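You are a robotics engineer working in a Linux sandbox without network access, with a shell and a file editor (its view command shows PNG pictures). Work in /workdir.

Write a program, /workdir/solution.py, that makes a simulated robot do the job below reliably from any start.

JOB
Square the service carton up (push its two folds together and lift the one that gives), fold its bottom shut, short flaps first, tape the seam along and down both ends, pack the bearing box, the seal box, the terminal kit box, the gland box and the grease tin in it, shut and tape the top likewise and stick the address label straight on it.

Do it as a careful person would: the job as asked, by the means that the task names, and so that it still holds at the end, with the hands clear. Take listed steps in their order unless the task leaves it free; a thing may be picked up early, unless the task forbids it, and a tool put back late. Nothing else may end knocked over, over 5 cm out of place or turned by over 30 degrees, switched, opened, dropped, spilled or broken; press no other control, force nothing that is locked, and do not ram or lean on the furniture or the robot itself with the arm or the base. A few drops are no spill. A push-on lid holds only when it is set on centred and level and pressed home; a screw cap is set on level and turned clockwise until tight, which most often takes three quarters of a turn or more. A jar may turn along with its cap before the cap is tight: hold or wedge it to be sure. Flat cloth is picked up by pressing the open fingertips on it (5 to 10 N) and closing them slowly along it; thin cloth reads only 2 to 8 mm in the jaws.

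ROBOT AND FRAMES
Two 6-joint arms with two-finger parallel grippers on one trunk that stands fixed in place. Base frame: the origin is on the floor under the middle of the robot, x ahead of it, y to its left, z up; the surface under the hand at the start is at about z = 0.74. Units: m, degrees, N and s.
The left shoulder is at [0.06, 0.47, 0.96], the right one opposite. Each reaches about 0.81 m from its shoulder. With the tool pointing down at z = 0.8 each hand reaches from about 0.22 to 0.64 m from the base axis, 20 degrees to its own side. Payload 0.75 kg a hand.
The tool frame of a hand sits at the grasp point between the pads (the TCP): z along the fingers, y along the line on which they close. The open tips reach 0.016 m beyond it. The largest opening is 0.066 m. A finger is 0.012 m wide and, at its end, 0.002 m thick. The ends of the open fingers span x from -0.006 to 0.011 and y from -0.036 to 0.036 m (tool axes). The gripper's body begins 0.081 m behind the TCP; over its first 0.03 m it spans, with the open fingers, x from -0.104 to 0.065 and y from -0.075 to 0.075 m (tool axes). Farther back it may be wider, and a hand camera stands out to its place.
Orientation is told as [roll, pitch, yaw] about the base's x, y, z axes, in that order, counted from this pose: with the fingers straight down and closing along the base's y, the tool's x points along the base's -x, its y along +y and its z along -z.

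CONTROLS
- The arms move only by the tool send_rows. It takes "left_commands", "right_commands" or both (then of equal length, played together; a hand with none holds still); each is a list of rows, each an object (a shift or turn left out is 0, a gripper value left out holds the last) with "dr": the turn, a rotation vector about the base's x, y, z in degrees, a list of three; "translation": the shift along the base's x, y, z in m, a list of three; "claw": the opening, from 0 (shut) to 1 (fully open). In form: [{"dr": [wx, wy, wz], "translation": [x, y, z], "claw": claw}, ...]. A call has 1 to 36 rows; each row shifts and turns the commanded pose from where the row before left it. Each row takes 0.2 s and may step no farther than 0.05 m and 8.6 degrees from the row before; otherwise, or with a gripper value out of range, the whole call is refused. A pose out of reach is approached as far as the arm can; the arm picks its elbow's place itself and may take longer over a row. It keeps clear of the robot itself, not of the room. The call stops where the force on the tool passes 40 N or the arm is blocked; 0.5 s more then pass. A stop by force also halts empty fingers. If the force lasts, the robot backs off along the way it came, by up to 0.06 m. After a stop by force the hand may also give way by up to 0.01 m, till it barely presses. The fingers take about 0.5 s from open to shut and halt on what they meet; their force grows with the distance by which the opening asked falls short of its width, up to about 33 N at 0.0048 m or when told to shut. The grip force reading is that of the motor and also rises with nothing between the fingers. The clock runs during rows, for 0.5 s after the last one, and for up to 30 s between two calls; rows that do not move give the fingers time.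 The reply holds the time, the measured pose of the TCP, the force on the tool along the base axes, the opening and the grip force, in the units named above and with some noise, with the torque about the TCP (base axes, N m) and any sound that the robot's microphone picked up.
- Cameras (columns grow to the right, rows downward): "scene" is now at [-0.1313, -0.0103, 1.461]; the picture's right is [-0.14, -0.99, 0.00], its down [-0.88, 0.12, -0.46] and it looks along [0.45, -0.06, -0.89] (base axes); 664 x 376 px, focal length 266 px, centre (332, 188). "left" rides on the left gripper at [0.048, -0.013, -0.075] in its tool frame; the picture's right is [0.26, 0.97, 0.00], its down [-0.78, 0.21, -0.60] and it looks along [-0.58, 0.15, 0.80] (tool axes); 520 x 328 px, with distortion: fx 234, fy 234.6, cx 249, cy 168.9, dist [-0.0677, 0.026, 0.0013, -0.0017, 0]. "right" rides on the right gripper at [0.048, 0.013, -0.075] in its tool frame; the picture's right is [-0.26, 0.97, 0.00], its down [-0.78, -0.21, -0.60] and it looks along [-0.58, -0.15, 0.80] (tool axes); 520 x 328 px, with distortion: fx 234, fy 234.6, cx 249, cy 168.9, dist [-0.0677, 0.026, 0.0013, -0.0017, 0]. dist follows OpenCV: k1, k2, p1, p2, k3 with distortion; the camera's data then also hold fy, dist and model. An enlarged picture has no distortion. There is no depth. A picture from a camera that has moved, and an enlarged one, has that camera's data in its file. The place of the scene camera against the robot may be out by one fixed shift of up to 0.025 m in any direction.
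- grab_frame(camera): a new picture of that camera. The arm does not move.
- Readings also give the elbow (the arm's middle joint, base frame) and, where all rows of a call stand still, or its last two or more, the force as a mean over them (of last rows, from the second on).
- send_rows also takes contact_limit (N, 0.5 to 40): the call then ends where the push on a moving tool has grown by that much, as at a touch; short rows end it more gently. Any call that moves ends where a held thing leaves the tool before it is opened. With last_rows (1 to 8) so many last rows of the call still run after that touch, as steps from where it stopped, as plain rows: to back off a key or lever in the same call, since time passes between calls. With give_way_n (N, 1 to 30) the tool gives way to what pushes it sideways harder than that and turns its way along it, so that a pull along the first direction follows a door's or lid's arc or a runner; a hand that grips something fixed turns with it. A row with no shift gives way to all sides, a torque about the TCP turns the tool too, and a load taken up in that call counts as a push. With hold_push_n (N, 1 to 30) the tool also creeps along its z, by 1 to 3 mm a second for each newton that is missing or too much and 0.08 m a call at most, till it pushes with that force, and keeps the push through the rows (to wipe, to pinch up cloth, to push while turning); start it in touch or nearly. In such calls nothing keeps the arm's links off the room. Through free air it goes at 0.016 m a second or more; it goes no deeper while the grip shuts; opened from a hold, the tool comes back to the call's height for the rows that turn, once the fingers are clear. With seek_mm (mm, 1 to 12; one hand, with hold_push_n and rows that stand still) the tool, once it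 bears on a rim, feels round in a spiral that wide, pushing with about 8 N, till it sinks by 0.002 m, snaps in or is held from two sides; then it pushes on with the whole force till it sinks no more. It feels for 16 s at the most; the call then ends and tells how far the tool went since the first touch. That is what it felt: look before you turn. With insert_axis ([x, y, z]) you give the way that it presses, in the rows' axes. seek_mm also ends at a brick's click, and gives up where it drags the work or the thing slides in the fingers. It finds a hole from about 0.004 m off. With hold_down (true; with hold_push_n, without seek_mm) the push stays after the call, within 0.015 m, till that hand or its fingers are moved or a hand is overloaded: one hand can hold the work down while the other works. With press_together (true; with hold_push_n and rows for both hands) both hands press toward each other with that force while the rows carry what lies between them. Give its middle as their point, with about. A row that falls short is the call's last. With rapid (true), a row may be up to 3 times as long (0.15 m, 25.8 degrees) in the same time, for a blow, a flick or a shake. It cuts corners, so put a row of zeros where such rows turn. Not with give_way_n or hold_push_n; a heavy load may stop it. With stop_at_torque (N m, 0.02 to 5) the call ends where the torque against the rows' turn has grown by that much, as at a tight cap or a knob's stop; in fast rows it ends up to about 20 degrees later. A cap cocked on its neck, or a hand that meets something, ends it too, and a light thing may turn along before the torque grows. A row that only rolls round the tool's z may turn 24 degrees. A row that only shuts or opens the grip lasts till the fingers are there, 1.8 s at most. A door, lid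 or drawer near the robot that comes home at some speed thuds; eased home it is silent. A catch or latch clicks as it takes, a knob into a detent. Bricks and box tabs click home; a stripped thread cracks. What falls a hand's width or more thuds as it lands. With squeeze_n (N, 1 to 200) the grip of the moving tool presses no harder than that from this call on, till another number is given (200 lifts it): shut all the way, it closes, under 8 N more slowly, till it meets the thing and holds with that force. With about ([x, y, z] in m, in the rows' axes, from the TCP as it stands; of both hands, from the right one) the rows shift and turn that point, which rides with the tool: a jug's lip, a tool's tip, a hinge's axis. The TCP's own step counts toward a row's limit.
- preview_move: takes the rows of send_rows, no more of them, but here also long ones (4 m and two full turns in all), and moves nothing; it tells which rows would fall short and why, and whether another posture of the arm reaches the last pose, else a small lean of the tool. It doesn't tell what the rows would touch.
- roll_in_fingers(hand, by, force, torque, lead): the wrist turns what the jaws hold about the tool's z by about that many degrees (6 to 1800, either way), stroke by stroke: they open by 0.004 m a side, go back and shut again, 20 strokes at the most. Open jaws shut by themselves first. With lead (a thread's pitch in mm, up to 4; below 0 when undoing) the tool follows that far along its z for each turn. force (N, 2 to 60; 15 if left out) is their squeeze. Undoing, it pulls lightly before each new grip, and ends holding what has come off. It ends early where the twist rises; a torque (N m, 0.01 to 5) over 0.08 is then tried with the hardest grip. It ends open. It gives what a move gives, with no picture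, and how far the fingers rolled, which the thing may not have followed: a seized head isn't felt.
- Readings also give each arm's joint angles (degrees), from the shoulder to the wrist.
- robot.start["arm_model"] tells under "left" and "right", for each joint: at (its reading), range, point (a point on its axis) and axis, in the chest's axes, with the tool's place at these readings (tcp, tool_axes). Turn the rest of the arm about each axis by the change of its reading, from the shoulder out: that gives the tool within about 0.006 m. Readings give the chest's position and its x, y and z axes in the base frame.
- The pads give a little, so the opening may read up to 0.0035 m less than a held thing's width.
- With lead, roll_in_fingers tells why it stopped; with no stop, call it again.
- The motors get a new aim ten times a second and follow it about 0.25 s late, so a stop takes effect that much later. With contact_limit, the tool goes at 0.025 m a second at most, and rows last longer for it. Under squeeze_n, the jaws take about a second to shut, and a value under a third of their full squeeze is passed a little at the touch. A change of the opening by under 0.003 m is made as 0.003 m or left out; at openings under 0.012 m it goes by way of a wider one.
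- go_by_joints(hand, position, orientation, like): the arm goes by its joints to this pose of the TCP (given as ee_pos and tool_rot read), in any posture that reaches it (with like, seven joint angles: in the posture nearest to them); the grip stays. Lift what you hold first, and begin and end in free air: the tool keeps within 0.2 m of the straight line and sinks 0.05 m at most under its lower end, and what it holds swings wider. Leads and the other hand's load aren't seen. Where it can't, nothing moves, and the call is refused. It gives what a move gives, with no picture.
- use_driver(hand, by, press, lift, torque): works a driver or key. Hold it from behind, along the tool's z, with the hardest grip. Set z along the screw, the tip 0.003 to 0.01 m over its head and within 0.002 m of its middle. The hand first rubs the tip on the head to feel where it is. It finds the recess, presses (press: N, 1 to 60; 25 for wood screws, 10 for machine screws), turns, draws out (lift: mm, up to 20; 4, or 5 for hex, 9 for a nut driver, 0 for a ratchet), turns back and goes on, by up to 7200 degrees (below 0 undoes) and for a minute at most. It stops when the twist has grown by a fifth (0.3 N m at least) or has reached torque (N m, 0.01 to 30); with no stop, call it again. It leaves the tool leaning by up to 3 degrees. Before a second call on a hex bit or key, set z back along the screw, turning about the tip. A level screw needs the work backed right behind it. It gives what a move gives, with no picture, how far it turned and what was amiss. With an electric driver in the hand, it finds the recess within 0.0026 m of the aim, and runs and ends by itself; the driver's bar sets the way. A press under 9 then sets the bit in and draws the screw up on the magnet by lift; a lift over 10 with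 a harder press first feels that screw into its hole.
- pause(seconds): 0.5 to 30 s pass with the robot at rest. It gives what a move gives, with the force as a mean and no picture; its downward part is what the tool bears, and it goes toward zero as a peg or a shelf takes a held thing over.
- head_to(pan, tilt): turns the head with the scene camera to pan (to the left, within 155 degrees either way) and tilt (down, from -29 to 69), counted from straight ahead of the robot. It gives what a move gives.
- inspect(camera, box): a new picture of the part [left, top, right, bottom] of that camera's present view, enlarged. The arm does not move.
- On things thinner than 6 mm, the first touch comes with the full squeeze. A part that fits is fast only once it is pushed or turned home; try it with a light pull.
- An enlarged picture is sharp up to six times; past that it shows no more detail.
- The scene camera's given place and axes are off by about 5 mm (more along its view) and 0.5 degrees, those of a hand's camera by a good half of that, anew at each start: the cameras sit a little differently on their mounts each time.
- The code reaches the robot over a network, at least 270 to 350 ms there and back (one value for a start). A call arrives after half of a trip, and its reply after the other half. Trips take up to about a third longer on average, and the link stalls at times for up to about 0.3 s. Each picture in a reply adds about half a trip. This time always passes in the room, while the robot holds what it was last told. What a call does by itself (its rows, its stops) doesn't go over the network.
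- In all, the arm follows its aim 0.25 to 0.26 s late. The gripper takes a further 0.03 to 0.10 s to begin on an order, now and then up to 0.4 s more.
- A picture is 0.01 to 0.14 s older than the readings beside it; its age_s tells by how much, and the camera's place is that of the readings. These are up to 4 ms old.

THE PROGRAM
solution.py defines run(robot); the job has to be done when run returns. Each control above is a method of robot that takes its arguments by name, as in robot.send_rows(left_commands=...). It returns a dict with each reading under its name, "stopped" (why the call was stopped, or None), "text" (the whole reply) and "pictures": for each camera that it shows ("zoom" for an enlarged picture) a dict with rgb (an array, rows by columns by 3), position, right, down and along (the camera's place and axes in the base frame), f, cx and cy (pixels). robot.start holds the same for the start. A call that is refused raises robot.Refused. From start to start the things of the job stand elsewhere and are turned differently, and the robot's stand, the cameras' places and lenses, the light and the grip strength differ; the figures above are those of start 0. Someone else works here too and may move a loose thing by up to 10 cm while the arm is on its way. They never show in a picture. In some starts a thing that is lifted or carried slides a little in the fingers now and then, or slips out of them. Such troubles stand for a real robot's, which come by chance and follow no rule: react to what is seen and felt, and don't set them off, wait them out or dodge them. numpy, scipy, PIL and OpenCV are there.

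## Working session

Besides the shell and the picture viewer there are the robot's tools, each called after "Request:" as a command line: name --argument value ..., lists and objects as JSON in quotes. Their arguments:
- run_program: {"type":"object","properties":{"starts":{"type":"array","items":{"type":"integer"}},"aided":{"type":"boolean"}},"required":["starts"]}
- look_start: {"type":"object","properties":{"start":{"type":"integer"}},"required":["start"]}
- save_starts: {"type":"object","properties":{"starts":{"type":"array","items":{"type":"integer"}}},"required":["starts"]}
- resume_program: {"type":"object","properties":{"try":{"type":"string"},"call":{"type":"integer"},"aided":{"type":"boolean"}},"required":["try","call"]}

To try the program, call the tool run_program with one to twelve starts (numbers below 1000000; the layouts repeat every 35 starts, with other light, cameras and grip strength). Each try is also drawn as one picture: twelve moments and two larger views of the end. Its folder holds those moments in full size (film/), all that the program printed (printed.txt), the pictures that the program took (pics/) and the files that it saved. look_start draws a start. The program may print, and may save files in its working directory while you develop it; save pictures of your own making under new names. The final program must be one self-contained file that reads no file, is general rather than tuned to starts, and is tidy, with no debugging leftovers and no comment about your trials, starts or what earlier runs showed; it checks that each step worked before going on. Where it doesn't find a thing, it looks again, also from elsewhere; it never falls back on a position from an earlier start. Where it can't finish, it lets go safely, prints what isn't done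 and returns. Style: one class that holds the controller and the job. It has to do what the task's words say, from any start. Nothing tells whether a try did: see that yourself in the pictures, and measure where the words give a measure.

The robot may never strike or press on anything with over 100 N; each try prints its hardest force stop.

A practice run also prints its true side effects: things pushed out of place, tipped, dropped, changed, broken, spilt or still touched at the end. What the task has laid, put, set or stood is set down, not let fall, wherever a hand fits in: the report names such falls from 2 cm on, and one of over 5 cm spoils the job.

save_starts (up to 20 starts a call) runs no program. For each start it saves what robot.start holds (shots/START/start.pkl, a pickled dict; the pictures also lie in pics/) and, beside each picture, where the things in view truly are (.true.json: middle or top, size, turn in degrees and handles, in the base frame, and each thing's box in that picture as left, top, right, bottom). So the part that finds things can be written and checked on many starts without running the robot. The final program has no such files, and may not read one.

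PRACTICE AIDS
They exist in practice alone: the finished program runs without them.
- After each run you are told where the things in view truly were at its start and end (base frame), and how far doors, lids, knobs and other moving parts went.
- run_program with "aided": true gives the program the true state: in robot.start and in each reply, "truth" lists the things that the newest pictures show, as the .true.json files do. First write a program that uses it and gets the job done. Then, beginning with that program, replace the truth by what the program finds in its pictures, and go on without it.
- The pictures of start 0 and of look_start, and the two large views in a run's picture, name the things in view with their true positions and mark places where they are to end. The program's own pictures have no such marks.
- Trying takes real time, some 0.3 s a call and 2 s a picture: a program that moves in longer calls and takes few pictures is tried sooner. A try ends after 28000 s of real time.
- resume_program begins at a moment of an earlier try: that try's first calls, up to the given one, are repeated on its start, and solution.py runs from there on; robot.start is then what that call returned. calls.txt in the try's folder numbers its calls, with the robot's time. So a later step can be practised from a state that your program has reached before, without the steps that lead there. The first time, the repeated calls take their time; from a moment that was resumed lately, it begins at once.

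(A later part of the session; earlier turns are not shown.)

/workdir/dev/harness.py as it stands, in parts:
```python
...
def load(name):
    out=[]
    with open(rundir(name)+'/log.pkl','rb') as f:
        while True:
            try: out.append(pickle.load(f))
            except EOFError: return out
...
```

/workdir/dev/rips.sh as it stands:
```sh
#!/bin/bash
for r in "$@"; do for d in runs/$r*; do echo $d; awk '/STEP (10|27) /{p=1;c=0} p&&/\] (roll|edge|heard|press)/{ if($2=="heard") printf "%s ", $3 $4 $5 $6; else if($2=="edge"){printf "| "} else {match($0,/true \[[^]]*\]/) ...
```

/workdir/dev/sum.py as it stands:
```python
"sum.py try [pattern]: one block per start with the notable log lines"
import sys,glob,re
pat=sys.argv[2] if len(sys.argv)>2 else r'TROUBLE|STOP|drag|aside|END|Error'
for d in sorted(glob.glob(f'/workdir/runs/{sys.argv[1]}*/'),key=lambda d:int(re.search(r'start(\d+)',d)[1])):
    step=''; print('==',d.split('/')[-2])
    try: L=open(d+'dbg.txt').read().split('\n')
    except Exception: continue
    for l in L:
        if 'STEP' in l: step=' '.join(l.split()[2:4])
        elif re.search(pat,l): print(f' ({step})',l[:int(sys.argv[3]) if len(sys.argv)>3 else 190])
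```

Request:
run_program --starts '[1,3,4,10,14,22]' --aided true

```text
start 1: the program ran to its end; ended at 344 s after 158 calls; force stops 0; side effects: none; picture: runs/106_start1/film.png
truly, at the start (base frame, m): service carton middle [0.436, -0.015, 0.742], turned -88.0 degrees; bearing box middle [0.27, 0.386, 0.757], turned 71.0 degrees; service carton inside top [0.391, -0.016, 0.828], turned -88.0 degrees; seal box middle [0.282, 0.242, 0.752], turned 47.0 degrees; terminal kit box middle [0.392, 0.251, 0.758], turned 99.0 degrees; gland box middle [0.41, 0.327, 0.756], turned -100.0 degrees; grease tin middle [0.256, -0.391, 0.758], turned -98.0 degrees; address label middle [0.508, 0.214, 0.815], turned -101.0 degrees; service carton back bottom flap middle [0.348, -0.188, 0.752], turned to 0.0 degrees (shut 90.0, open 0.0); service carton front bottom flap middle [0.342, -0.018, 0.742], turned to 0.0 degrees (shut 90.0, open 0.0); service carton left bottom flap middle [0.345, 0.017, 0.749], turned to 0.0 degrees (shut 90.0, open 0.0); service carton back wall middle [0.442, -0.185, 0.752], turned to 178.0 degrees (shut 90.0, open 0.0); service carton left wall middle [0.435, 0.02, 0.749], turned to 2.0 degrees (shut 90.0, open 0.0); service carton back top flap middle [0.535, -0.182, 0.752], turned to 0.0 degrees (shut 90.0, open 0.0); service carton front top flap middle [0.53, -0.012, 0.742], turned to 0.0 degrees (shut 90.0, open 0.0); service carton left top flap middle [0.525, 0.023, 0.749], turned to 0.0 degrees (shut 90.0, open 0.0)
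truly, at the end (base frame, m): service carton middle [0.433, -0.124, 0.742], turned -77.0 degrees; seal box middle [0.282, 0.242, 0.752], turned 47.0 degrees; terminal kit box middle [0.392, 0.251, 0.758], turned 99.0 degrees; gland box middle [0.41, 0.327, 0.756], turned -100.0 degrees; grease tin middle [0.256, -0.391, 0.758], turned -98.0 degrees; address label middle [0.508, 0.214, 0.815], turned -101.0 degrees; service carton left bottom flap middle [0.323, -0.041, 0.827], turned to -0.1 degrees (shut 90.0, open 0.0); service carton right bottom flap middle [0.376, -0.28, 0.826], turned to -1.3 degrees (shut 90.0, open 0.0); service carton back bottom flap middle [0.349, -0.177, 0.911], turned to 1.5 degrees (shut 90.0, open 0.0); service carton left wall middle [0.41, -0.022, 0.827], turned to 78.7 degrees (shut 90.0, open 0.0); service carton right wall middle [0.464, -0.259, 0.827], turned to 78.7 degrees (shut 90.0, open 0.0); service carton front bottom flap middle [0.342, -0.145, 0.742], turned to 0.9 degrees (shut 90.0, open 0.0); service carton back wall middle [0.441, -0.157, 0.912], turned to 101.3 degrees (shut 90.0, open 0.0); red tape gun middle [0.473, -0.404, 0.769], turned 26.0 degrees; service carton left top flap middle [0.498, -0.002, 0.827], turned to 0.0 degrees (shut 90.0, open 0.0); service carton right top flap middle [0.551, -0.24, 0.827], turned to -0.0 degrees (shut 90.0, open 0.0)
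truly, parts that move: service carton back bottom flap turns from 90 (shut) to 0 (open) degrees: 0 at the start, 0 to 2.3 on the way, 1.5 at the end; service carton front bottom flap turns from 90 (shut) to 0 (open) degrees: 0 at the start, 0 to 1 on the way, 0.9 at the end; service carton left bottom flap turns from 90 (shut) to 0 (open) degrees: 0 at the start, -0.1 to 1.4 on the way, -0.1 at the end; service carton back wall turns from 90 (shut) to 0 (open) degrees: 178 at the start, 45 to 178 on the way, 101.3 at the end; service carton left wall turns from 90 (shut) to 0 (open) degrees: 2 at the start, 2 to 135 on the way, 78.7 at the end; service carton back top flap turns from 90 (shut) to 0 (open) degrees: 0 at the start, 0 to 0.1 on the way, 0.1 at the end; service carton front top flap turns from 90 (shut) to 0 (open) degrees: 0 at the start, 0 to 0 on the way, 0 at the end; service carton left top flap turns from 90 (shut) to 0 (open) degrees: 0 at the start, 0 to 0 on the way, 0 at the end
TROUBLE 4 stand_up the right arm cannot reach [ 0.316 -0.305  0.898]
TROUBLE 4 stand_up the right arm cannot reach [ 0.315 -0.305  0.898]

start 3: the program ran to its end; ended at 1727 s after 917 calls; force stops 0; side effects: none; picture: runs/106_start3/film.png
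truly, at the start (base frame, m): service carton middle [0.383, -0.044, 0.742], turned -78.0 degrees; bearing box middle [0.301, 0.198, 0.757], turned -79.0 degrees; service carton inside top [0.34, -0.054, 0.828], turned -78.0 degrees; seal box middle [0.471, 0.362, 0.752], turned 91.0 degrees; terminal kit box middle [0.399, 0.159, 0.758], turned 70.0 degrees; gland box middle [0.325, 0.336, 0.756], turned -97.0 degrees; grease tin middle [0.258, -0.345, 0.758], turned -90.0 degrees; address label middle [0.568, 0.11, 0.815], turned -59.0 degrees; service carton front bottom flap middle [0.292, -0.064, 0.742], turned to 0.0 degrees (shut 90.0, open 0.0); service carton left bottom flap middle [0.288, -0.029, 0.749], turned to 0.0 degrees (shut 90.0, open 0.0); service carton left wall middle [0.376, -0.01, 0.749], turned to 2.0 degrees (shut 90.0, open 0.0); service carton back bottom flap middle [0.328, -0.23, 0.752], turned to 0.0 degrees (shut 90.0, open 0.0); service carton back wall middle [0.42, -0.21, 0.752], turned to 178.0 degrees (shut 90.0, open 0.0); service carton front top flap middle [0.475, -0.024, 0.742], turned to 0.0 degrees (shut 90.0, open 0.0); service carton left top flap middle [0.463, 0.009, 0.749], turned to 0.0 degrees (shut 90.0, open 0.0); service carton back top flap middle [0.511, -0.19, 0.752], turned to 0.0 degrees (shut 90.0, open 0.0)
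truly, at the end (base frame, m): service carton middle [0.423, -0.099, 0.792], turned -153.0 degrees; bearing box middle [0.401, 0.026, 0.768], turned -64.0 degrees; service carton inside top [0.382, -0.021, 0.751], turned -153.0 degrees; seal box middle [0.314, -0.102, 0.761], turned -150.0 degrees; terminal kit box middle [0.371, -0.069, 0.766], turned 28.0 degrees; gland box middle [0.428, -0.043, 0.764], turned -153.0 degrees; grease tin middle [0.231, -0.349, 0.758], turned -74.0 degrees; address label middle [0.568, 0.11, 0.815], turned -59.0 degrees; service carton right top flap middle [0.273, -0.083, 0.885], turned to 0.0 degrees (shut 90.0, open 0.0); service carton back top flap middle [0.336, 0.054, 0.892], turned to -7.3 degrees (shut 90.0, open 0.0); service carton front top flap middle [0.437, -0.128, 0.874], turned to -41.9 degrees (shut 90.0, open 0.0); service carton right wall middle [0.272, -0.08, 0.795], turned to 87.7 degrees (shut 90.0, open 0.0); service carton left top flap middle [0.49, 0.029, 0.885], turned to -0.0 degrees (shut 90.0, open 0.0); service carton back wall middle [0.337, 0.052, 0.798], turned to 92.3 degrees (shut 90.0, open 0.0); service carton right bottom flap middle [0.309, -0.057, 0.748], turned to 89.7 degrees (shut 90.0, open 0.0); red tape gun middle [0.473, -0.418, 0.769], turned -3.0 degrees
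truly, parts that move: service carton front bottom flap turns from 90 (shut) to 0 (open) degrees: 0 at the start, -0.3 to 90.4 on the way, 88.8 at the end; service carton left bottom flap turns from 90 (shut) to 0 (open) degrees: 0 at the start, -40.3 to 151.7 on the way, 89.7 at the end; service carton left wall turns from 90 (shut) to 0 (open) degrees: 2 at the start, 2 to 135 on the way, 87.7 at the end; service carton back bottom flap turns from 90 (shut) to 0 (open) degrees: 0 at the start, 0 to 90.3 on the way, 88 at the end; service carton back wall turns from 90 (shut) to 0 (open) degrees: 178 at the start, 45 to 178 on the way, 92.3 at the end; service carton front top flap turns from 90 (shut) to 0 (open) degrees: 0 at the start, -72.5 to 2.5 on the way, -41.9 at the end; service carton left top flap turns from 90 (shut) to 0 (open) degrees: 0 at the start, 0 to 0 on the way, -0 at the end; service carton back top flap turns from 90 (shut) to 0 (open) degrees: 0 at the start, -30.4 to 3.6 on the way, -7.3 at the end
TROUBLE 20 pack_tin the grease tin cannot be picked up
TROUBLE 20 pack_tin the grease tin cannot be picked up

start 4: the program ran to its end; ended at 2031 s after 1063 calls; force stops 0; side effects: none; picture: runs/106_start4/film.png
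truly, at the start (base frame, m): service carton middle [0.403, 0.017, 0.742], turned -98.0 degrees; bearing box middle [0.237, 0.078, 0.757], turned 92.0 degrees; service carton inside top [0.359, 0.024, 0.828], turned -98.0 degrees; seal box middle [0.306, 0.234, 0.752], turned 57.0 degrees; terminal kit box middle [0.421, 0.223, 0.758], turned 55.0 degrees; gland box middle [0.389, 0.332, 0.756], turned -64.0 degrees; grease tin middle [0.282, -0.336, 0.758], turned -59.0 degrees; address label middle [0.566, 0.184, 0.815], turned -82.0 degrees; parcel tape roll middle [0.44, 0.465, 0.764], turned -90.0 degrees; label feeder middle [0.592, 0.188, 0.777], turned -82.0 degrees; service carton back bottom flap middle [0.286, -0.138, 0.752], turned to 0.0 degrees (shut 90.0, open 0.0); service carton left bottom flap middle [0.319, 0.065, 0.749], turned to 0.0 degrees (shut 90.0, open 0.0); service carton front bottom flap middle [0.31, 0.03, 0.742], turned to 0.0 degrees (shut 90.0, open 0.0); service carton left wall middle [0.408, 0.052, 0.749], turned to 2.0 degrees (shut 90.0, open 0.0); service carton back wall middle [0.379, -0.151, 0.752], turned to 178.0 degrees (shut 90.0, open 0.0); service carton left top flap middle [0.497, 0.039, 0.749], turned to 0.0 degrees (shut 90.0, open 0.0)
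truly, at the end (base frame, m): service carton middle [0.312, -0.136, 0.792], turned 152.0 degrees; address label middle [0.332, -0.098, 0.845], turned -118.0 degrees; service carton front top flap middle [0.332, -0.098, 0.843], turned to 90.2 degrees (shut 90.0, open 0.0); service carton left top flap middle [0.423, -0.096, 0.839], turned to 90.0 degrees (shut 90.0, open 0.0); service carton right top flap middle [0.283, -0.023, 0.839], turned to 90.0 degrees (shut 90.0, open 0.0); service carton back top flap middle [0.373, -0.021, 0.843], turned to 89.8 degrees (shut 90.0, open 0.0); service carton left wall middle [0.461, -0.116, 0.792], turned to 90.1 degrees (shut 90.0, open 0.0); red tape gun middle [0.42, -0.402, 0.769], turned 33.0 degrees; service carton right wall middle [0.245, -0.003, 0.792], turned to 90.1 degrees (shut 90.0, open 0.0); service carton back wall middle [0.393, 0.017, 0.792], turned to 89.9 degrees (shut 90.0, open 0.0); parcel tape roll middle [0.44, 0.465, 0.764], turned -90.0 degrees
truly, parts that move: service carton back bottom flap turns from 90 (shut) to 0 (open) degrees: 0 at the start, 0 to 90.3 on the way, 90 at the end; service carton left bottom flap turns from 90 (shut) to 0 (open) degrees: 0 at the start, -40.2 to 152 on the way, 89.7 at the end; service carton front bottom flap turns from 90 (shut) to 0 (open) degrees: 0 at the start, -0.2 to 90.4 on the way, 90 at the end; service carton left wall turns from 90 (shut) to 0 (open) degrees: 2 at the start, 2 to 135 on the way, 90.1 at the end; service carton back wall turns from 90 (shut) to 0 (open) degrees: 178 at the start, 45 to 178 on the way, 89.9 at the end; service carton left top flap turns from 90 (shut) to 0 (open) degrees: 0 at the start, 0 to 131.7 on the way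, 90 at the end; service carton back top flap turns from 90 (shut) to 0 (open) degrees: 0 at the start, -28.2 to 90.3 on the way, 89.8 at the end; service carton front top flap turns from 90 (shut) to 0 (open) degrees: 0 at the start, -72.6 to 90.3 on the way, 90.2 at the end
END 32

start 10: the program ran to its end; ended at 2406 s after 1187 calls; force stops 1, the hardest at 40 N; side effects: none; picture: runs/106_start10/film.png
truly, at the start (base frame, m): bearing box middle [0.328, 0.156, 0.757], turned -68.0 degrees; service carton inside top [0.407, -0.087, 0.828], turned -104.0 degrees; seal box middle [0.343, 0.243, 0.752], turned -69.0 degrees; terminal kit box middle [0.448, 0.191, 0.758], turned 81.0 degrees; gland box middle [0.634, 0.267, 0.756], turned 133.0 degrees; grease tin middle [0.3, -0.436, 0.758], turned -89.0 degrees; address label middle [0.576, 0.138, 0.815], turned -95.0 degrees; service carton back bottom flap middle [0.319, -0.24, 0.752], turned to 0.0 degrees (shut 90.0, open 0.0); service carton front bottom flap middle [0.359, -0.075, 0.742], turned to 0.0 degrees (shut 90.0, open 0.0); service carton left bottom flap middle [0.371, -0.042, 0.749], turned to 0.0 degrees (shut 90.0, open 0.0); service carton back wall middle [0.411, -0.262, 0.752], turned to 178.0 degrees (shut 90.0, open 0.0); service carton left wall middle [0.459, -0.063, 0.749], turned to 2.0 degrees (shut 90.0, open 0.0); service carton back top flap middle [0.502, -0.284, 0.752], turned to 0.0 degrees (shut 90.0, open 0.0); service carton front top flap middle [0.542, -0.119, 0.742], turned to 0.0 degrees (shut 90.0, open 0.0); service carton left top flap middle [0.546, -0.084, 0.749], turned to 0.0 degrees (shut 90.0, open 0.0); parcel tape roll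 middle [0.49, 0.415, 0.764], turned -90.0 degrees
truly, at the end (base frame, m): service carton middle [0.316, -0.142, 0.792], turned 155.0 degrees; address label middle [0.331, -0.1, 0.845], turned -115.0 degrees; service carton front top flap middle [0.334, -0.103, 0.843], turned to 90.2 degrees (shut 90.0, open 0.0); service carton left top flap middle [0.421, -0.096, 0.839], turned to 90.0 degrees (shut 90.0, open 0.0); service carton right top flap middle [0.279, -0.029, 0.839], turned to 90.0 degrees (shut 90.0, open 0.0); service carton back top flap middle [0.367, -0.022, 0.843], turned to 89.9 degrees (shut 90.0, open 0.0); service carton left wall middle [0.461, -0.113, 0.792], turned to 88.8 degrees (shut 90.0, open 0.0); service carton right wall middle [0.24, -0.012, 0.792], turned to 88.8 degrees (shut 90.0, open 0.0); service carton back wall middle [0.385, 0.017, 0.792], turned to 91.2 degrees (shut 90.0, open 0.0); parcel tape roll middle [0.49, 0.415, 0.764], turned -90.0 degrees
truly, parts that move: service carton back bottom flap turns from 90 (shut) to 0 (open) degrees: 0 at the start, 0 to 90.4 on the way, 90 at the end; service carton front bottom flap turns from 90 (shut) to 0 (open) degrees: 0 at the start, 0 to 90.4 on the way, 89.3 at the end; service carton left bottom flap turns from 90 (shut) to 0 (open) degrees: 0 at the start, -38.6 to 151.8 on the way, 89.7 at the end; service carton back wall turns from 90 (shut) to 0 (open) degrees: 178 at the start, 45 to 178 on the way, 91.2 at the end; service carton left wall turns from 90 (shut) to 0 (open) degrees: 2 at the start, 2 to 135 on the way, 88.8 at the end; service carton back top flap turns from 90 (shut) to 0 (open) degrees: 0 at the start, -30 to 90.3 on the way, 89.9 at the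 end; service carton front top flap turns from 90 (shut) to 0 (open) degrees: 0 at the start, -71.5 to 90.3 on the way, 90.2 at the end; service carton left top flap turns from 90 (shut) to 0 (open) degrees: 0 at the start, -0.1 to 134 on the way, 90 at the end
TROUBLE 17 pack_seals the seal box cannot be picked up
END 32

start 14: the program ran to its end; ended at 2029 s after 1028 calls; force stops 0; side effects: none; picture: runs/106_start14/film.png
truly, at the start (base frame, m): service carton middle [0.49, -0.065, 0.742], turned -90.0 degrees; bearing box middle [0.413, 0.163, 0.757], turned 69.0 degrees; service carton inside top [0.445, -0.065, 0.828], turned -90.0 degrees; seal box middle [0.393, 0.3, 0.752], turned 41.0 degrees; terminal kit box middle [0.5, 0.28, 0.758], turned -106.0 degrees; gland box middle [0.605, 0.297, 0.756], turned -28.0 degrees; grease tin middle [0.37, -0.42, 0.758], turned -90.0 degrees; address label middle [0.64, 0.18, 0.815], turned -90.0 degrees; service carton back bottom flap middle [0.396, -0.235, 0.752], turned to 0.0 degrees (shut 90.0, open 0.0); service carton front bottom flap middle [0.396, -0.065, 0.742], turned to 0.0 degrees (shut 90.0, open 0.0); service carton back wall middle [0.49, -0.235, 0.752], turned to 178.0 degrees (shut 90.0, open 0.0); service carton left bottom flap middle [0.4, -0.03, 0.749], turned to 0.0 degrees (shut 90.0, open 0.0); service carton left wall middle [0.49, -0.03, 0.749], turned to 2.0 degrees (shut 90.0, open 0.0); service carton back top flap middle [0.584, -0.235, 0.752], turned to 0.0 degrees (shut 90.0, open 0.0); service carton front top flap middle [0.584, -0.065, 0.742], turned to 0.0 degrees (shut 90.0, open 0.0); service carton left top flap middle [0.58, -0.03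, 0.749], turned to 0.0 degrees (shut 90.0, open 0.0)
truly, at the end (base frame, m): service carton middle [0.338, -0.126, 0.792], turned 153.0 degrees; address label middle [0.358, -0.085, 0.845], turned -117.0 degrees; service carton front top flap middle [0.358, -0.087, 0.843], turned to 90.3 degrees (shut 90.0, open 0.0); service carton left top flap middle [0.45, -0.085, 0.839], turned to 90.0 degrees (shut 90.0, open 0.0); service carton right top flap middle [0.309, -0.014, 0.839], turned to 90.0 degrees (shut 90.0, open 0.0); service carton back top flap middle [0.401, -0.011, 0.843], turned to 89.8 degrees (shut 90.0, open 0.0); service carton left wall middle [0.488, -0.105, 0.792], turned to 91.0 degrees (shut 90.0, open 0.0); service carton right wall middle [0.271, 0.007, 0.792], turned to 91.0 degrees (shut 90.0, open 0.0); service carton back wall middle [0.421, 0.027, 0.792], turned to 89.0 degrees (shut 90.0, open 0.0)
truly, parts that move: service carton back bottom flap turns from 90 (shut) to 0 (open) degrees: 0 at the start, 0 to 90.3 on the way, 89.9 at the end; service carton front bottom flap turns from 90 (shut) to 0 (open) degrees: 0 at the start, -0.4 to 90.3 on the way, 90 at the end; service carton back wall turns from 90 (shut) to 0 (open) degrees: 178 at the start, 45 to 178 on the way, 89 at the end; service carton left bottom flap turns from 90 (shut) to 0 (open) degrees: 0 at the start, -40.9 to 151.4 on the way, 89.7 at the end; service carton left wall turns from 90 (shut) to 0 (open) degrees: 2 at the start, 2 to 135 on the way, 91 at the end; service carton back top flap turns from 90 (shut) to 0 (open) degrees: 0 at the start, -30.1 to 90.3 on the way, 89.8 at the end; service carton front top flap turns from 90 (shut) to 0 (open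) degrees: 0 at the start, -73.3 to 90.3 on the way, 90.3 at the end; service carton left top flap turns from 90 (shut) to 0 (open) degrees: 0 at the start, 0 to 131.7 on the way, 90 at the end
TROUBLE 1 make_room the bearing box is not where it was
END 32

start 22: the program ran to its end; ended at 1606 s after 847 calls; force stops 0; side effects: sp carton back is still touched; picture: runs/106_start22/film.png
truly, at the start (base frame, m): service carton middle [0.468, 0.151, 0.742], turned -101.0 degrees; bearing box middle [0.329, 0.31, 0.757], turned -56.0 degrees; service carton inside top [0.424, 0.16, 0.828], turned -101.0 degrees; seal box middle [0.328, 0.411, 0.752], turned 161.0 degrees; terminal kit box middle [0.432, 0.358, 0.758], turned -9.0 degrees; gland box middle [0.436, 0.493, 0.756], turned -68.0 degrees; grease tin middle [0.307, -0.217, 0.758], turned -65.0 degrees; address label middle [0.612, 0.404, 0.815], turned -78.0 degrees; service carton back bottom flap middle [0.344, 0.002, 0.752], turned to 0.0 degrees (shut 90.0, open 0.0); service carton front bottom flap middle [0.376, 0.169, 0.742], turned to 0.0 degrees (shut 90.0, open 0.0); service carton back wall middle [0.436, -0.016, 0.752], turned to 178.0 degrees (shut 90.0, open 0.0); service carton left bottom flap middle [0.386, 0.203, 0.749], turned to 0.0 degrees (shut 90.0, open 0.0); service carton left wall middle [0.475, 0.186, 0.749], turned to 2.0 degrees (shut 90.0, open 0.0); service carton back top flap middle [0.528, -0.033, 0.752], turned to 0.0 degrees (shut 90.0, open 0.0); parcel tape roll middle [0.49, 0.615, 0.764], turned -90.0 degrees; service carton front top flap middle [0.56, 0.134, 0.742], turned to 0.0 degrees (shut 90.0, open 0.0)
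truly, at the end (base frame, m): service carton middle [0.313, -0.106, 0.792], turned 151.0 degrees; bearing box middle [0.394, -0.012, 0.764], turned -123.0 degrees; gland box middle [0.373, -0.084, 0.763], turned 151.0 degrees; address label middle [0.612, 0.404, 0.815], turned -78.0 degrees; service carton back wall middle [0.396, 0.047, 0.794], turned to 91.0 degrees (shut 90.0, open 0.0); service carton back top flap middle [0.396, 0.048, 0.888], turned to -2.4 degrees (shut 90.0, open 0.0); service carton front top flap middle [0.314, -0.104, 0.886], turned to 3.9 degrees (shut 90.0, open 0.0); service carton back bottom flap middle [0.375, 0.01, 0.742], turned to 89.5 degrees (shut 90.0, open 0.0); service carton right top flap middle [0.284, 0.01, 0.854], turned to 71.2 degrees (shut 90.0, open 0.0); service carton left top flap middle [0.423, -0.069, 0.847], turned to 81.0 degrees (shut 90.0, open 0.0); service carton left bottom flap middle [0.423, -0.068, 0.746], turned to 89.7 degrees (shut 90.0, open 0.0); service carton right wall middle [0.248, 0.03, 0.793], turned to 89.0 degrees (shut 90.0, open 0.0); service carton left wall middle [0.461, -0.089, 0.793], turned to 89.0 degrees (shut 90.0, open 0.0); red tape gun middle [0.513, -0.287, 0.769], turned 36.0 degrees; leaflet middle [0.828, 0.08, 0.873], turned -91.0 degrees; label feeder middle [0.638, 0.409, 0.777], turned -78.0 degrees
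truly, parts that move: service carton back bottom flap turns from 90 (shut) to 0 (open) degrees: 0 at the start, 0 to 90.4 on the way, 89.5 at the end; service carton front bottom flap turns from 90 (shut) to 0 (open) degrees: 0 at the start, -0.3 to 90.3 on the way, 88.9 at the end; service carton back wall turns from 90 (shut) to 0 (open) degrees: 178 at the start, 45 to 178 on the way, 91 at the end; service carton left bottom flap turns from 90 (shut) to 0 (open) degrees: 0 at the start, -40.2 to 151.4 on the way, 89.7 at the end; service carton left wall turns from 90 (shut) to 0 (open) degrees: 2 at the start, 2 to 135 on the way, 89 at the end; service carton back top flap turns from 90 (shut) to 0 (open) degrees: 0 at the start, -29.5 to 5 on the way, -2.4 at the end; service carton front top flap turns from 90 (shut) to 0 (open) degrees: 0 at the start, -73.5 to 16.6 on the way, 3.9 at the end; service carton left top flap turns from 90 (shut) to 0 (open) degrees: 0 at the start, -0.1 to 133.9 on the way, 81 at the end
TROUBLE 24 fold_long_flaps a long flap is jammed
TROUBLE 24 fold_long_flaps a long flap is jammed
```

```bash
cd /workdir; python3 dev/sum.py 106 'TROUBLE|STOP|drag|aside|\] tape \[|stuck|rests|packed' 170
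```

```text
== 106_start1
 (4 stand_up) [134] TROUBLE the right arm cannot reach [ 0.316 -0.305  0.898] [1112 1094 1089 505]
 (4 stand_up) [157] TROUBLE the right arm cannot reach [ 0.315 -0.305  0.898] [1112 1094 1089 505]
== 106_start3
 (1 make_room) [52] drag [382m -46m -77.9] [328m -21m -90]
 (12 check_tape) [396] tape [665m 688m 704m 469m 472m 476m 479m 497m 499m 513m 546m 546m 531m 561m 545m 512m 461m 471m]
 (16 pack_bearings) [510] rests at 10m
 (16 pack_bearings) [521] packed bearing box [44m 36m 0] -580m 909m [399m 31m 765m -65 2]
 (17 pack_seals) [523] aside seal box [466m 359m 90.4] [433m 280m -117] [90 10 0 0 0] [90 10 0 0 0]
 (17 pack_seals) [545] rests at -1m
 (17 pack_seals) [582] rests at 9m
 (17 pack_seals) [593] packed seal box [-91m -40m 0] 3.8 869m [309m -97m 763m -151 2]
 (18 pack_terminals) [595] aside terminal kit box [391m 154m 69.8] [433m 280m -147] [270 40 0 0 0] [90 40 0 0 0]
 (18 pack_terminals) [617] rests at -0m
 (18 pack_terminals) [653] rests at 10m
 (18 pack_terminals) [658] packed terminal kit box [-18m -38m 0] 1.6 859m [373m -64m 768m 27 7]
 (19 pack_glands) [692] rests at 10m
 (19 pack_glands) [697] packed gland box [36m -39m 0] -2 854m [426m -40m 767m -153 8]
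 (20 pack_tin) [712] TROUBLE in fetch the grease tin is not where it was
 (20 pack_tin) [727] TROUBLE in fetch the grease tin is not where it was
 (20 pack_tin) [742] TROUBLE in fetch the grease tin is not where it was
 (20 pack_tin) [750] aside grease tin [222m -351m 106.2] [293m -340m -60.8] [420 20 0 0 0] [120 20 0 0 0]
 (20 pack_tin) [753] TROUBLE in fetch the grease tin is not where it was
 (20 pack_tin) [768] TROUBLE in fetch the grease tin is not where it was
 (20 pack_tin) [783] TROUBLE in fetch the grease tin is not where it was
 (20 pack_tin) [798] TROUBLE in fetch the grease tin is not where it was
 (20 pack_tin) [802] TROUBLE the grease tin cannot be picked up [1712 1652 1640]
 (20 pack_tin) [826] TROUBLE in fetch the grease tin is not where it was
 (20 pack_tin) [841] TROUBLE in fetch the grease tin is not where it was
 (20 pack_tin) [856] TROUBLE in fetch the grease tin is not where it was
 (20 pack_tin) [864] aside grease tin [224m -353m 106.3] [293m -340m -60.8] [405 20 0 0 0] [120 20 0 0 0]
 (20 pack_tin) [867] TROUBLE in fetch the grease tin is not where it was
 (20 pack_tin) [882] TROUBLE in fetch the grease tin is not where it was
 (20 pack_tin) [897] TROUBLE in fetch the grease tin is not where it was
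 (20 pack_tin) [912] TROUBLE in fetch the grease tin is not where it was
 (20 pack_tin) [916] TROUBLE the grease tin cannot be picked up [1712 1652 1640]
== 106_start4
 (1 make_room) [51] aside bearing box [232m 77m 92.7] [497m 320m -108.9] [90 20 0 0 0] [90 20 0 0 0]
 (1 make_room) [74] rests at -0m
 (12 check_tape) [421] tape [609m 631m 611m 455m 477m 503m 510m 502m 548m 545m 546m 555m 556m 550m 555m 442m 455m 823m]
 (16 pack_bearings) [532] rests at 6m
 (16 pack_bearings) [543] packed bearing box [40m 36m 0] -91m 905m [373m 38m 764m -155 0]
 (17 pack_seals) [545] aside seal box [295m 232m 57.6] [497m 320m -108.9] [270 0 0 0 0] [90 0 0 0 0]
 (17 pack_seals) [568] rests at -1m
 (17 pack_seals) [606] rests at 6m
 (17 pack_seals) [617] packed seal box [-91m -37m 0] 2.5 775m [280m -84m 760m 29 1]
 (18 pack_terminals) [652] rests at 7m
 (18 pack_terminals) [657] packed terminal kit box [-15m -36m 0] 1082m 842m [349m -52m 765m 25 6]
 (19 pack_glands) [690] rests at 5m
 (19 pack_glands) [695] packed gland box [42m -39m 0] -39m 856m [404m -30m 764m -154 0]
 (20 pack_tin) [735] rests at 13m
 (20 pack_tin) [741] packed grease tin [-19m 36m 0] 17.7 937m [314m 12m 765m -48 6]
 (29 check_tape) [1012] tape [591m 547m 537m 517m 531m 556m 570m 595m 574m 578m 571m 569m 567m 581m 586m 450m 469m 494m]
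 (31 stick_label) [1063] stuck [328m -101m -117] 916m [332m -98m 845m -118 0] | lag -0 -0 0; 1 -1 2; | [353m -60m 748m 152 90] bb=90 bt=90 fb=90 ft=90 lb=90 lt=90 rb=90 rt=90 rw=90
== 106_start10
 (12 check_tape) [378] tape [595m 621m 614m 439m 482m 496m 540m 524m 547m 553m 566m 597m 596m 608m 624m 381m 404m 380m]
 (16 pack_bearings) [463] aside bearing box [325m 161m 293.2] [441m 300m -114] [360 30 -20 0 0] [180 30 0 0 0]
 (16 pack_bearings) [470] STOP stopped in row 4 (left hand): the force on the tool passed its limit at 40 N (the readings are from after the stop); the commanded pose is now the measured one
 (16 pack_bearings) [471] TROUBLE in fetch the fingers do not get down beside the bearing box
 (16 pack_bearings) [477] aside bearing box [338m 140m 296] [441m 300m -144] [360 40 -20 0 0] [180 40 0 0 0]
 (16 pack_bearings) [500] rests at -0m
 (16 pack_bearings) [536] rests at 14m
 (16 pack_bearings) [547] packed bearing box [28m 37m 0] 2.5 888m [364m 24m 766m 28 8]
 (17 pack_seals) [555] TROUBLE in fetch the seal box is not where it was
 (17 pack_seals) [567] TROUBLE in fetch the seal box is not where it was
 (17 pack_seals) [579] TROUBLE in fetch the seal box is not where it was
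 (17 pack_seals) [585] aside seal box [330m 240m 291.6] [421m 300m -115.2] [90 0 0 0 0] [90 0 0 0 0]
 (17 pack_seals) [588] TROUBLE in fetch the seal box is not where it was
 (17 pack_seals) [600] TROUBLE in fetch the seal box is not where it was
 (17 pack_seals) [612] TROUBLE in fetch the seal box is not where it was
 (17 pack_seals) [624] TROUBLE in fetch the seal box is not where it was
 (17 pack_seals) [628] TROUBLE the seal box cannot be picked up [1692 1652 1640]
 (17 pack_seals) [688] rests at 10m
 (17 pack_seals) [699] packed seal box [-92m -39m 0] 3.6 798m [285m -98m 763m -152 0]
 (18 pack_terminals) [733] rests at 10m
 (18 pack_terminals) [738] packed terminal kit box [-18m -37m 0] 1.4 813m [352m -66m 767m 26 6]
 (19 pack_glands) [740] aside gland box [625m 270m 133] [421m 280m -117.8] [270 0 0 -20 0] [90 0 0 0 0]
 (19 pack_glands) [762] rests at 4m
 (19 pack_glands) [799] rests at 7m
 (19 pack_glands) [804] packed gland box [42m -39m 0] -355m 876m [408m -40m 766m 25 0]
 (20 pack_tin) [839] rests at 37m
 (20 pack_tin) [844] rests at 52m
 (20 pack_tin) [852] rests at 37m
 (20 pack_tin) [857] rests at 54m
 (20 pack_tin) [865] rests at 37m
 (20 pack_tin) [871] packed grease tin [-18m 55m 0] -8.4 801m [303m 12m 772m -21 80]
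 (29 check_tape) [1138] tape [601m 598m 570m 514m 552m 559m 583m 577m 594m 630m 617m 648m 651m 667m 683m 368m 418m 410m]
 (31 stick_label) [1187] stuck [331m -99m -114.6] 924m [331m -100m 845m -115 0] | lag 1 -2 2; 1 -1 1; | [349m -63m 749m 155 90] bb=90 bt=90 fb=89 ft=90 lb=90 lt=90 rb=90 rt=90 rw=89
== 106_start14
 (1 make_room) [52] aside bearing box [410m 155m 68.6] [433m 200m -125.9] [270 20 0 0 0] [90 20 0 0 0]
 (1 make_room) [55] TROUBLE the bearing box is not where it was [995 1617 1538]
 (12 check_tape) [400] tape [572m 627m 615m 499m 488m 488m 487m 508m 488m 502m 531m 535m 512m 524m 534m 415m 427m 433m]
 (16 pack_bearings) [514] rests at 8m
 (16 pack_bearings) [525] packed bearing box [40m 35m 0] -219m 898m [393m 41m 765m 25 1]
 (17 pack_seals) [557] rests at 8m
 (17 pack_seals) [568] packed seal box [-89m -42m 0] 8.6 829m [309m -85m 761m 35 1]
 (18 pack_terminals) [601] rests at 9m
 (18 pack_terminals) [606] packed terminal kit box [-16m -38m 0] 1.4 871m [372m -52m 766m -154 6]
 (19 pack_glands) [608] aside gland box [602m 289m 333] [413m 280m -118.3] [270 20 20 0 0] [90 20 0 0 0]
 (19 pack_glands) [630] rests at -0m
 (19 pack_glands) [666] rests at 7m
 (19 pack_glands) [671] packed gland box [44m -38m 0] 397m 891m [428m -25m 765m 26 1]
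 (20 pack_tin) [711] rests at 14m
 (20 pack_tin) [717] packed grease tin [-14m 34m 0] -42 948m [343m 12m 765m -17 8]
 (29 check_tape) [981] tape [570m 582m 555m 497m 497m 498m 520m 533m 542m 517m 522m 524m 522m 531m 530m 418m 428m 441m]
 (31 stick_label) [1028] stuck [356m -93m -117.9] 931m [358m -85m 845m -117 0] | lag -0 -1 -0; 1 -0 3; | [376m -50m 748m 152 90] bb=90 bt=90 fb=90 ft=90 lb=90 lt=90 rb=90 rt=90 rw=91
== 106_start22
 (12 check_tape) [388] tape [604m 629m 642m 488m 498m 503m 517m 527m 526m 548m 575m 580m 584m 601m 607m 525m 540m 545m]
 (16 pack_bearings) [498] rests at 8m
 (16 pack_bearings) [509] packed bearing box [28m 36m 0] 569m 867m [382m 39m 765m -65 8]
 (17 pack_seals) [541] rests at 14m
 (17 pack_seals) [552] packed seal box [-95m -35m 0] 924m 792m [296m -78m 762m 27 1]
 (18 pack_terminals) [585] rests at 8m
 (18 pack_terminals) [590] packed terminal kit box [-18m -35m 0] 206m 823m [366m -48m 767m 24 6]
 (19 pack_glands) [628] rests at 8m
 (19 pack_glands) [633] packed gland box [42m -38m 0] 52m 842m [423m -24m 766m -155 2]
 (20 pack_tin) [667] rests at 36m
 (20 pack_tin) [672] rests at 51m
 (20 pack_tin) [681] rests at 35m
 (20 pack_tin) [690] rests at 35m
 (20 pack_tin) [698] rests at 37m
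 (20 pack_tin) [704] packed grease tin [-35m 51m 0] 4.9 719m [317m 5m 773m -62 88]
 (24 fold_long_flaps) [814] TROUBLE a long flap is jammed [1193]
 (24 fold_long_flaps) [846] TROUBLE a long flap is jammed [1193]
```

```bash
cd /workdir && for s in 3 4 10 14 22; do echo == $s; awk '/STEP 16/,/STEP 17/' runs/106_start$s/dbg.txt | grep -E "held|set|pushed|packed" | tail -4 | cut -c1-190; done; bash dev/rips.sh 106_start4 | cut -c1-300; grep -E "over (grease|seal)" runs/106_start3/dbg.txt runs/106_start10/dbg.txt | awk 'NR<6 || NR>16' | cut -c1-200
```

```text
== 3
[496] held [-0m -0m 0m -390m 22m 40m] 900m 51m [412m 3m 967m -64 7]
[512] set | lag -2 2 -1; 0 -1 -4; | [382m -17m 750m -155 91] bb=90 bt=-7 fb=90 ft=-43 lb=90 rb=90 rw=88
[518] pushed [398m 32m 765m -65 1] | lag 0 1 -2; 3 -4 -4; | [378m -14m 750m -154 91] bb=90 bt=-7 fb=90 ft=-43 lb=90 rb=90 rw=88
[521] packed bearing box [44m 36m 0] -580m 909m [399m 31m 765m -65 2]
== 4
[517] held [0m -0m 3m 134m 3.9 27m] 879m 52m [388m -3m 965m -155 3]
[534] set | lag -1 1 -1; 3 -0 -1; | [355m -8m 748m -155 90] bb=90 bt=-7 fb=90 ft=-43 lb=90 rb=90 rw=88
[540] pushed [373m 38m 764m -155 0] | lag -2 1 -1; 5 -3 -2; | [352m -6m 748m -155 90] bb=90 bt=-7 fb=90 ft=-43 lb=90 rb=90 rw=88
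[543] packed bearing box [40m 36m 0] -91m 905m [373m 38m 764m -155 0]
== 10
[523] held [0m 0m 0m 8m -178m -79m] 877m 52m [393m -20m 972m 24 8]
[538] set | lag 2 1 1; -0 -0 -11; | [357m -18m 752m -156 93] bb=89 bt=-8 fb=90 ft=-43 lb=90 rb=90 rw=88
[544] pushed [364m 24m 766m 28 8] | lag 1 1 1; 1 -2 -11; | [355m -16m 753m -156 93] bb=89 bt=-8 fb=89 ft=-44 lb=90 rb=90 rw=88
[547] packed bearing box [28m 37m 0] 2.5 888m [364m 24m 766m 28 8]
== 14
[500] held [-1m 1m 1m 109m -260m 202m] 875m 52m [410m 1m 966m 25 3]
[516] set | lag -0 1 0; 1 2 -3; | [377m -6m 749m -155 91] bb=90 bt=-8 fb=90 ft=-42 lb=90 rb=90 rw=88
[522] pushed [393m 41m 764m 25 1] | lag -1 2 -1; 2 1 -3; | [376m -5m 749m -155 91] bb=89 bt=-8 fb=90 ft=-42 lb=90 rb=90 rw=88
[525] packed bearing box [40m 35m 0] -219m 898m [393m 41m 765m 25 1]
== 22
[484] held [0m -0m 0m 184m -211m -134m] 903m 52m [408m 4m 969m -66 8]
[500] set | lag 2 2 -1; 1 1 -4; | [373m -3m 750m -157 91] bb=90 bt=-8 fb=90 ft=-43 lb=90 rb=90 rw=88
[506] pushed [383m 40m 765m -65 3] | lag 0 1 -3; 4 -2 -3; | [369m -1m 750m -156 91] bb=89 bt=-8 fb=90 ft=-43 lb=90 rb=90 rw=88
[509] packed bearing box [28m 36m 0] 569m 867m [382m 39m 765m -65 8]
runs/106_start4
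| rip (4m 3.8 w2 h-49) (4m 3.1 w5 h-28) rip (8m 4.5 w7 h-31) rip (8m 3.7 w7 h-11) | rip .2 rip .1 rip .1 rip .2 rip rip .-4 rip .-6 rip .-8 rip,rip .-7 rip .-7 rip .-8 | | rip (4m 4 w-11 h-13) rip (4m 3.3 w-14 h-32) (4m 3.3 w-13 h-51) (8m 4.3 w-13 h-52) (12m 4.8 w-13 h-52) (16m 5.2 w-14 h-53) (20m 5
| rip (4m 4.8 w0 h-48) rip (4m 3.5 w2 h-32) (4m 3.4 w2 h-12) rip (8m 3.4 w2 h-13) | rip .-3 rip .-2 rip .-2 rip .1 rip .0 rip .-1 rip,rip .1 rip .1 rip .-0 rip .-0 | | rip (4m 4 w-2 h-11) (4m 3.3 w-1 h-28) rip (8m 4.7 w-1 h-32) rip (8m 2.4 w-1 h-47) (4m 2.8 w2 h-48) (4m 2 w3 h-46) snap (4m 2.3 w1 h-
runs/106_start3/dbg.txt:[526] over seal box [90 10 0 0 0] [471m 360m 90.6] 903m [471m 362m 752m 91 0]
runs/106_start3/dbg.txt:[556] over seal box [90 17 0 0 0] [430m 280m 242.3] 912m [429m 282m 752m -118 0]
runs/106_start3/dbg.txt:[712] over grease tin [420 36 0 0 0] [225m -347m 106.4] 566m [231m -349m 758m -74 0]
runs/106_start3/dbg.txt:[727] over grease tin [420 36 0 0 0] [227m -348m 105.3] 633m [231m -349m 758m -74 0]
runs/106_start3/dbg.txt:[742] over grease tin [210 36 0 0 0] [224m -352m 287] 499m [231m -349m 758m -74 0]
runs/106_start10/dbg.txt:[555] over seal box [90 17 0 0 0] [334m 243m 290.8] 47m [343m 243m 752m -69 0]
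runs/106_start10/dbg.txt:[567] over seal box [90 17 0 0 0] [334m 242m 290.7] 48m [343m 243m 752m -69 0]
runs/106_start10/dbg.txt:[579] over seal box [90 17 0 0 0] [334m 242m 290.5] 47m [343m 243m 752m -69 0]
runs/106_start10/dbg.txt:[588] over seal box [90 0 0 0 0] [322m 238m 291.1] 293m [343m 243m 752m -69 0]
runs/106_start10/dbg.txt:[600] over seal box [90 17 0 0 0] [334m 242m 290.6] 43m [343m 243m 752m -69 0]
runs/106_start10/dbg.txt:[612] over seal box [90 17 0 0 0] [334m 242m 290.8] 51m [343m 243m 752m -69 0]
runs/106_start10/dbg.txt:[624] over seal box [90 17 0 0 0] [334m 243m 291] 51m [343m 243m 752m -69 0]
runs/106_start10/dbg.txt:[662] over seal box [90 17 0 0 0] [342m 247m 291.3] 898m [343m 243m 752m -69 0]
runs/106_start10/dbg.txt:[819] over grease tin [360 36 0 0 0] [304m -432m 91.6] 951m [300m -436m 758m -89 0]
```

```bash
cd /workdir && sed -n '/STEP 16/,/STEP 17/p' runs/106_start10/dbg.txt | cut -c1-210 | grep -v "seen" | head -24; cat dev/show.py | head -20; python3 dev/show.py 106_start22 497 510 3 -q
```

```text
[461] STEP 16 pack_bearings t 938.2
[463] room 1m [360 24 0 0 0]
[463] aside bearing box [325m 161m 293.2] [441m 300m -114] [360 30 -20 0 0] [180 30 0 0 0]
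[466] over bearing box [360 30 -20 0 0] [329m 160m 292.7] 916m [328m 156m 757m -68 0]
[470] STOP stopped in row 4 (left hand): the force on the tool passed its limit at 40 N (the readings are from after the stop); the commanded pose is now the measured one []
[471] TROUBLE in fetch the fingers do not get down beside the bearing box
[477] room -18m [360 24 0 0 0]
[477] aside bearing box [338m 140m 296] [441m 300m -144] [360 40 -20 0 0] [180 40 0 0 0]
[480] over bearing box [360 40 -20 0 0] [342m 139m 295.6] 908m [340m 135m 757m -65 0]
[487] gripped 58m | lag 0 1 0; -0 -1 -9; | [357m -15m 753m -155 93] bb=90 bt=-8 fb=90 ft=-44 lb=90 rb=90 rw=88
[500] rests at -0m
[502] set | lag -0 -2 1; -1 -1 -11; | [358m -16m 754m -155 93] bb=90 bt=-8 fb=90 ft=-45 lb=90 rb=90 rw=88
[505] room 10m [270 16 0 0 0]
[508] carton [354m -19m 25.2 845m -316m -41.3 -2.8] [558m 577m] | [358m -16m 754m -155 93] bb=90 bt=-8 fb=90 ft=-45 lb=90 rb=90 rw=88
[511] over bearing box [270 16 0 0 0] [444m 304m 29.4] 901m [444m 300m 757m 29 0]
[518] gripped 52m | lag -0 1 0; -1 -1 -12; | [358m -16m 754m -155 93] bb=90 bt=-8 fb=90 ft=-45 lb=90 rb=90 rw=88
[521] held [-0m 1m -0m 665m 126m -397m] 884m 52m [446m 299m 967m 28 1]
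[523] held [0m 0m 0m 8m -178m -79m] 877m 52m [393m -20m 972m 24 8]
[536] rests at 14m
[538] set | lag 2 1 1; -0 -0 -11; | [357m -18m 752m -156 93] bb=89 bt=-8 fb=90 ft=-43 lb=90 rb=90 rw=88
[544] pushed [364m 24m 766m 28 8] | lag 1 1 1; 1 -2 -11; | [355m -16m 753m -156 93] bb=89 bt=-8 fb=89 ft=-44 lb=90 rb=90 rw=88
[547] packed bearing box [28m 37m 0] 2.5 888m [364m 24m 766m 28 8]
[547] STEP 17 pack_seals t 1121.2
"show.py try from to [out]: the logged calls, and a montage of their pictures"
import sys; sys.path.insert(0,'/workdir/dev')
import harness,numpy as np,cv2
L=harness.load(sys.argv[1]); ims=[]; r=lambda v,n=3:np.round(v,n).tolist(); quiet='-q' in sys.argv; cols=int(sys.argv[4]) if len(sys.argv)>4 and sys.argv[4].isdigit() else 3
for i in range(int(sys.argv[2]),min(int(sys.argv[3])+1,len(L))):
    name,kw,rep=L[i]
    if isinstance(rep,str): print(i,name,rep); continue
    for c,p in harness.unpack(rep)['pictures'].items():
        if name in('inspect','grab_frame'): im=cv2.resize(p['rgb'][:,:,::-1],(520,300)); cv2.putText(im,f'{i}',(4,16),0,.55,(0,0,255),2); ims.append(im)
    if name=='send_rows' and not quiet: print(i,*[f"{h[0]} {len(kw[h+'_commands'])} p{r(rep[h+'_ee_pos'])} F{r(rep[h+'_ft_force'],0)} q{r(rep[h+'_joint angles'],0)}" for h in('left','right') if h+'_commands' in kw],rep['stopped'] and rep['stopped'][:40])
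if ims:
    ims=ims[-12:]
    while len(ims)%cols: ims.append(ims[0]*0)
    cv2.imwrite('/workdir/dev/v.png',np.vstack([np.hstack(ims[i:i+cols]) for i in range(0,len(ims),cols)]))
```

View /workdir/dev/v.png

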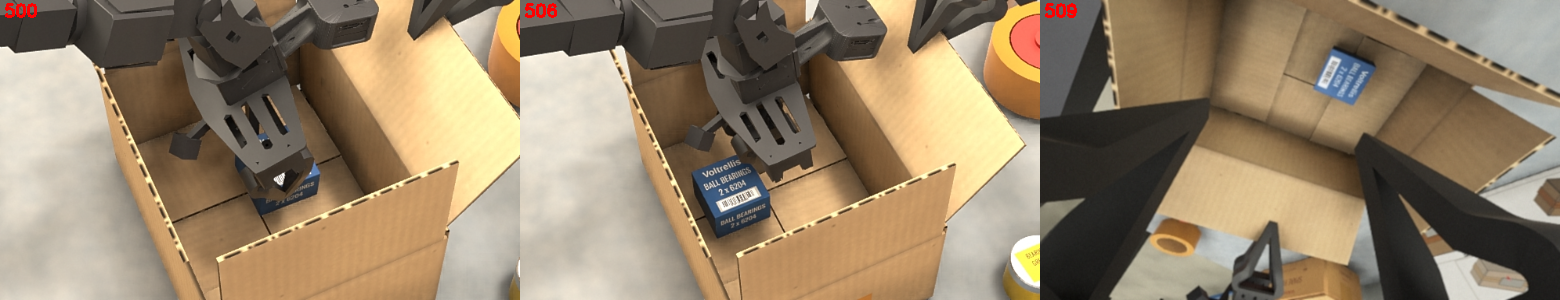

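```bash
cd /workdir && cat > /tmp/a.py <<'EOF'
import sys; sys.path.insert(0,'/workdir/dev')
import harness,numpy as np
L=harness.load('106_start10')
for i in range(467,474):
    n,kw,r=L[i]
    print(i,n,[(k[:1],len(v),np.sum([x['translation'] for x in v],0).round(4).tolist()) for k,v in kw.items() if k.endswith('commands')],r['left_ee_pos'],r['right_ee_pos'],np.round(r['left_ft_force']),np.round(r['right_ft_force']))
    if r['stopped']: print(r['text'][:420])
EOF
python3 /tmp/a.py; grep -l "STOP" runs/{09[4-9],10[0-6]}_*/dbg.txt | tr '\n' ' '; python3 dev/show.py 106_start10 461 480 3 -q
```

```text
467 send_rows [('l', 3, [0.0083, -0.0156, -0.0156])] [0.3267, 0.1788, 0.7933] [0.4161, -0.1321, 0.8896] [-6.  4.  5.] [ 4.  3. -2.]
468 send_rows [('l', 2, [0.0039, 0.0006, 0.0])] [0.3308, 0.1785, 0.7938] [0.4161, -0.1321, 0.8897] [-6.  4.  3.] [ 3.  2. -2.]
469 send_rows [('l', 2, [-0.006, 0.0012, -0.0028])] [0.3305, 0.1778, 0.7937] [0.416, -0.1321, 0.8898] [0. 1. 3.] [ 3.  2. -2.]
470 send_rows [('l', 4, [0.0044, -0.0147, -0.0185])] [0.3381, 0.1618, 0.7898] [0.416, -0.1321, 0.8899] [-3.  2.  4.] [ 0. -0. -0.]
t: 968.0
left_ee_pos: [0.3381, 0.1618, 0.7898]
left_tool_rot: [-2.7, -31.9, -79.4]
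left_ft_force: [-3.1, 1.9, 3.7]
left_moment: [0.05, 0.05, 0.1]
left_opening: 0.066
left_gripper_force: 0.0
left_joint angles: [37.1, 23.4, 0.0, 123.8, 68.0, 24.9, -104.3]
left_elbow: [0.1993, 0.3649, 1.2121]
right_ee_pos: [0.416, -0.1321, 0.8899]
right_tool_rot: [38.7, 0.8, 27.8]
right_ft_force: [0.1, -0.4, -0.1]
right_moment: [-0.14, 
471 send_rows [('l', 3, [-0.0012, -0.0009, -0.0134]), ('r', 3, [0.0021, 0.0009, 0.0132])] [0.3403, 0.1582, 0.7904] [0.4156, -0.132, 0.8909] [-11.  12.  25.] [ 4.  2. -6.]
472 send_rows [('l', 5, [0.0082, -0.0073, 0.0187])] [0.3416, 0.156, 0.7917] [0.416, -0.1322, 0.8914] [-2.  2. -3.] [ 3.  2. -6.]
473 send_rows [('l', 4, [-0.0032, 0.0184, 0.0305])] [0.3433, 0.1715, 0.822] [0.4161, -0.1317, 0.892] [ 7. -5. -6.] [ 4.  3. -5.]
runs/094_start0/dbg.txt runs/094_start14/dbg.txt runs/094_start3/dbg.txt runs/094_start4/dbg.txt runs/094_start5/dbg.txt runs/095_start3/dbg.txt runs/102_start7/dbg.txt runs/104_start1/dbg.txt runs/104_start10/dbg.txt runs/104_start3/dbg.txt runs/104_start4/dbg.txt runs/105_start5/dbg.txt runs/106_start10/dbg.txt 
```

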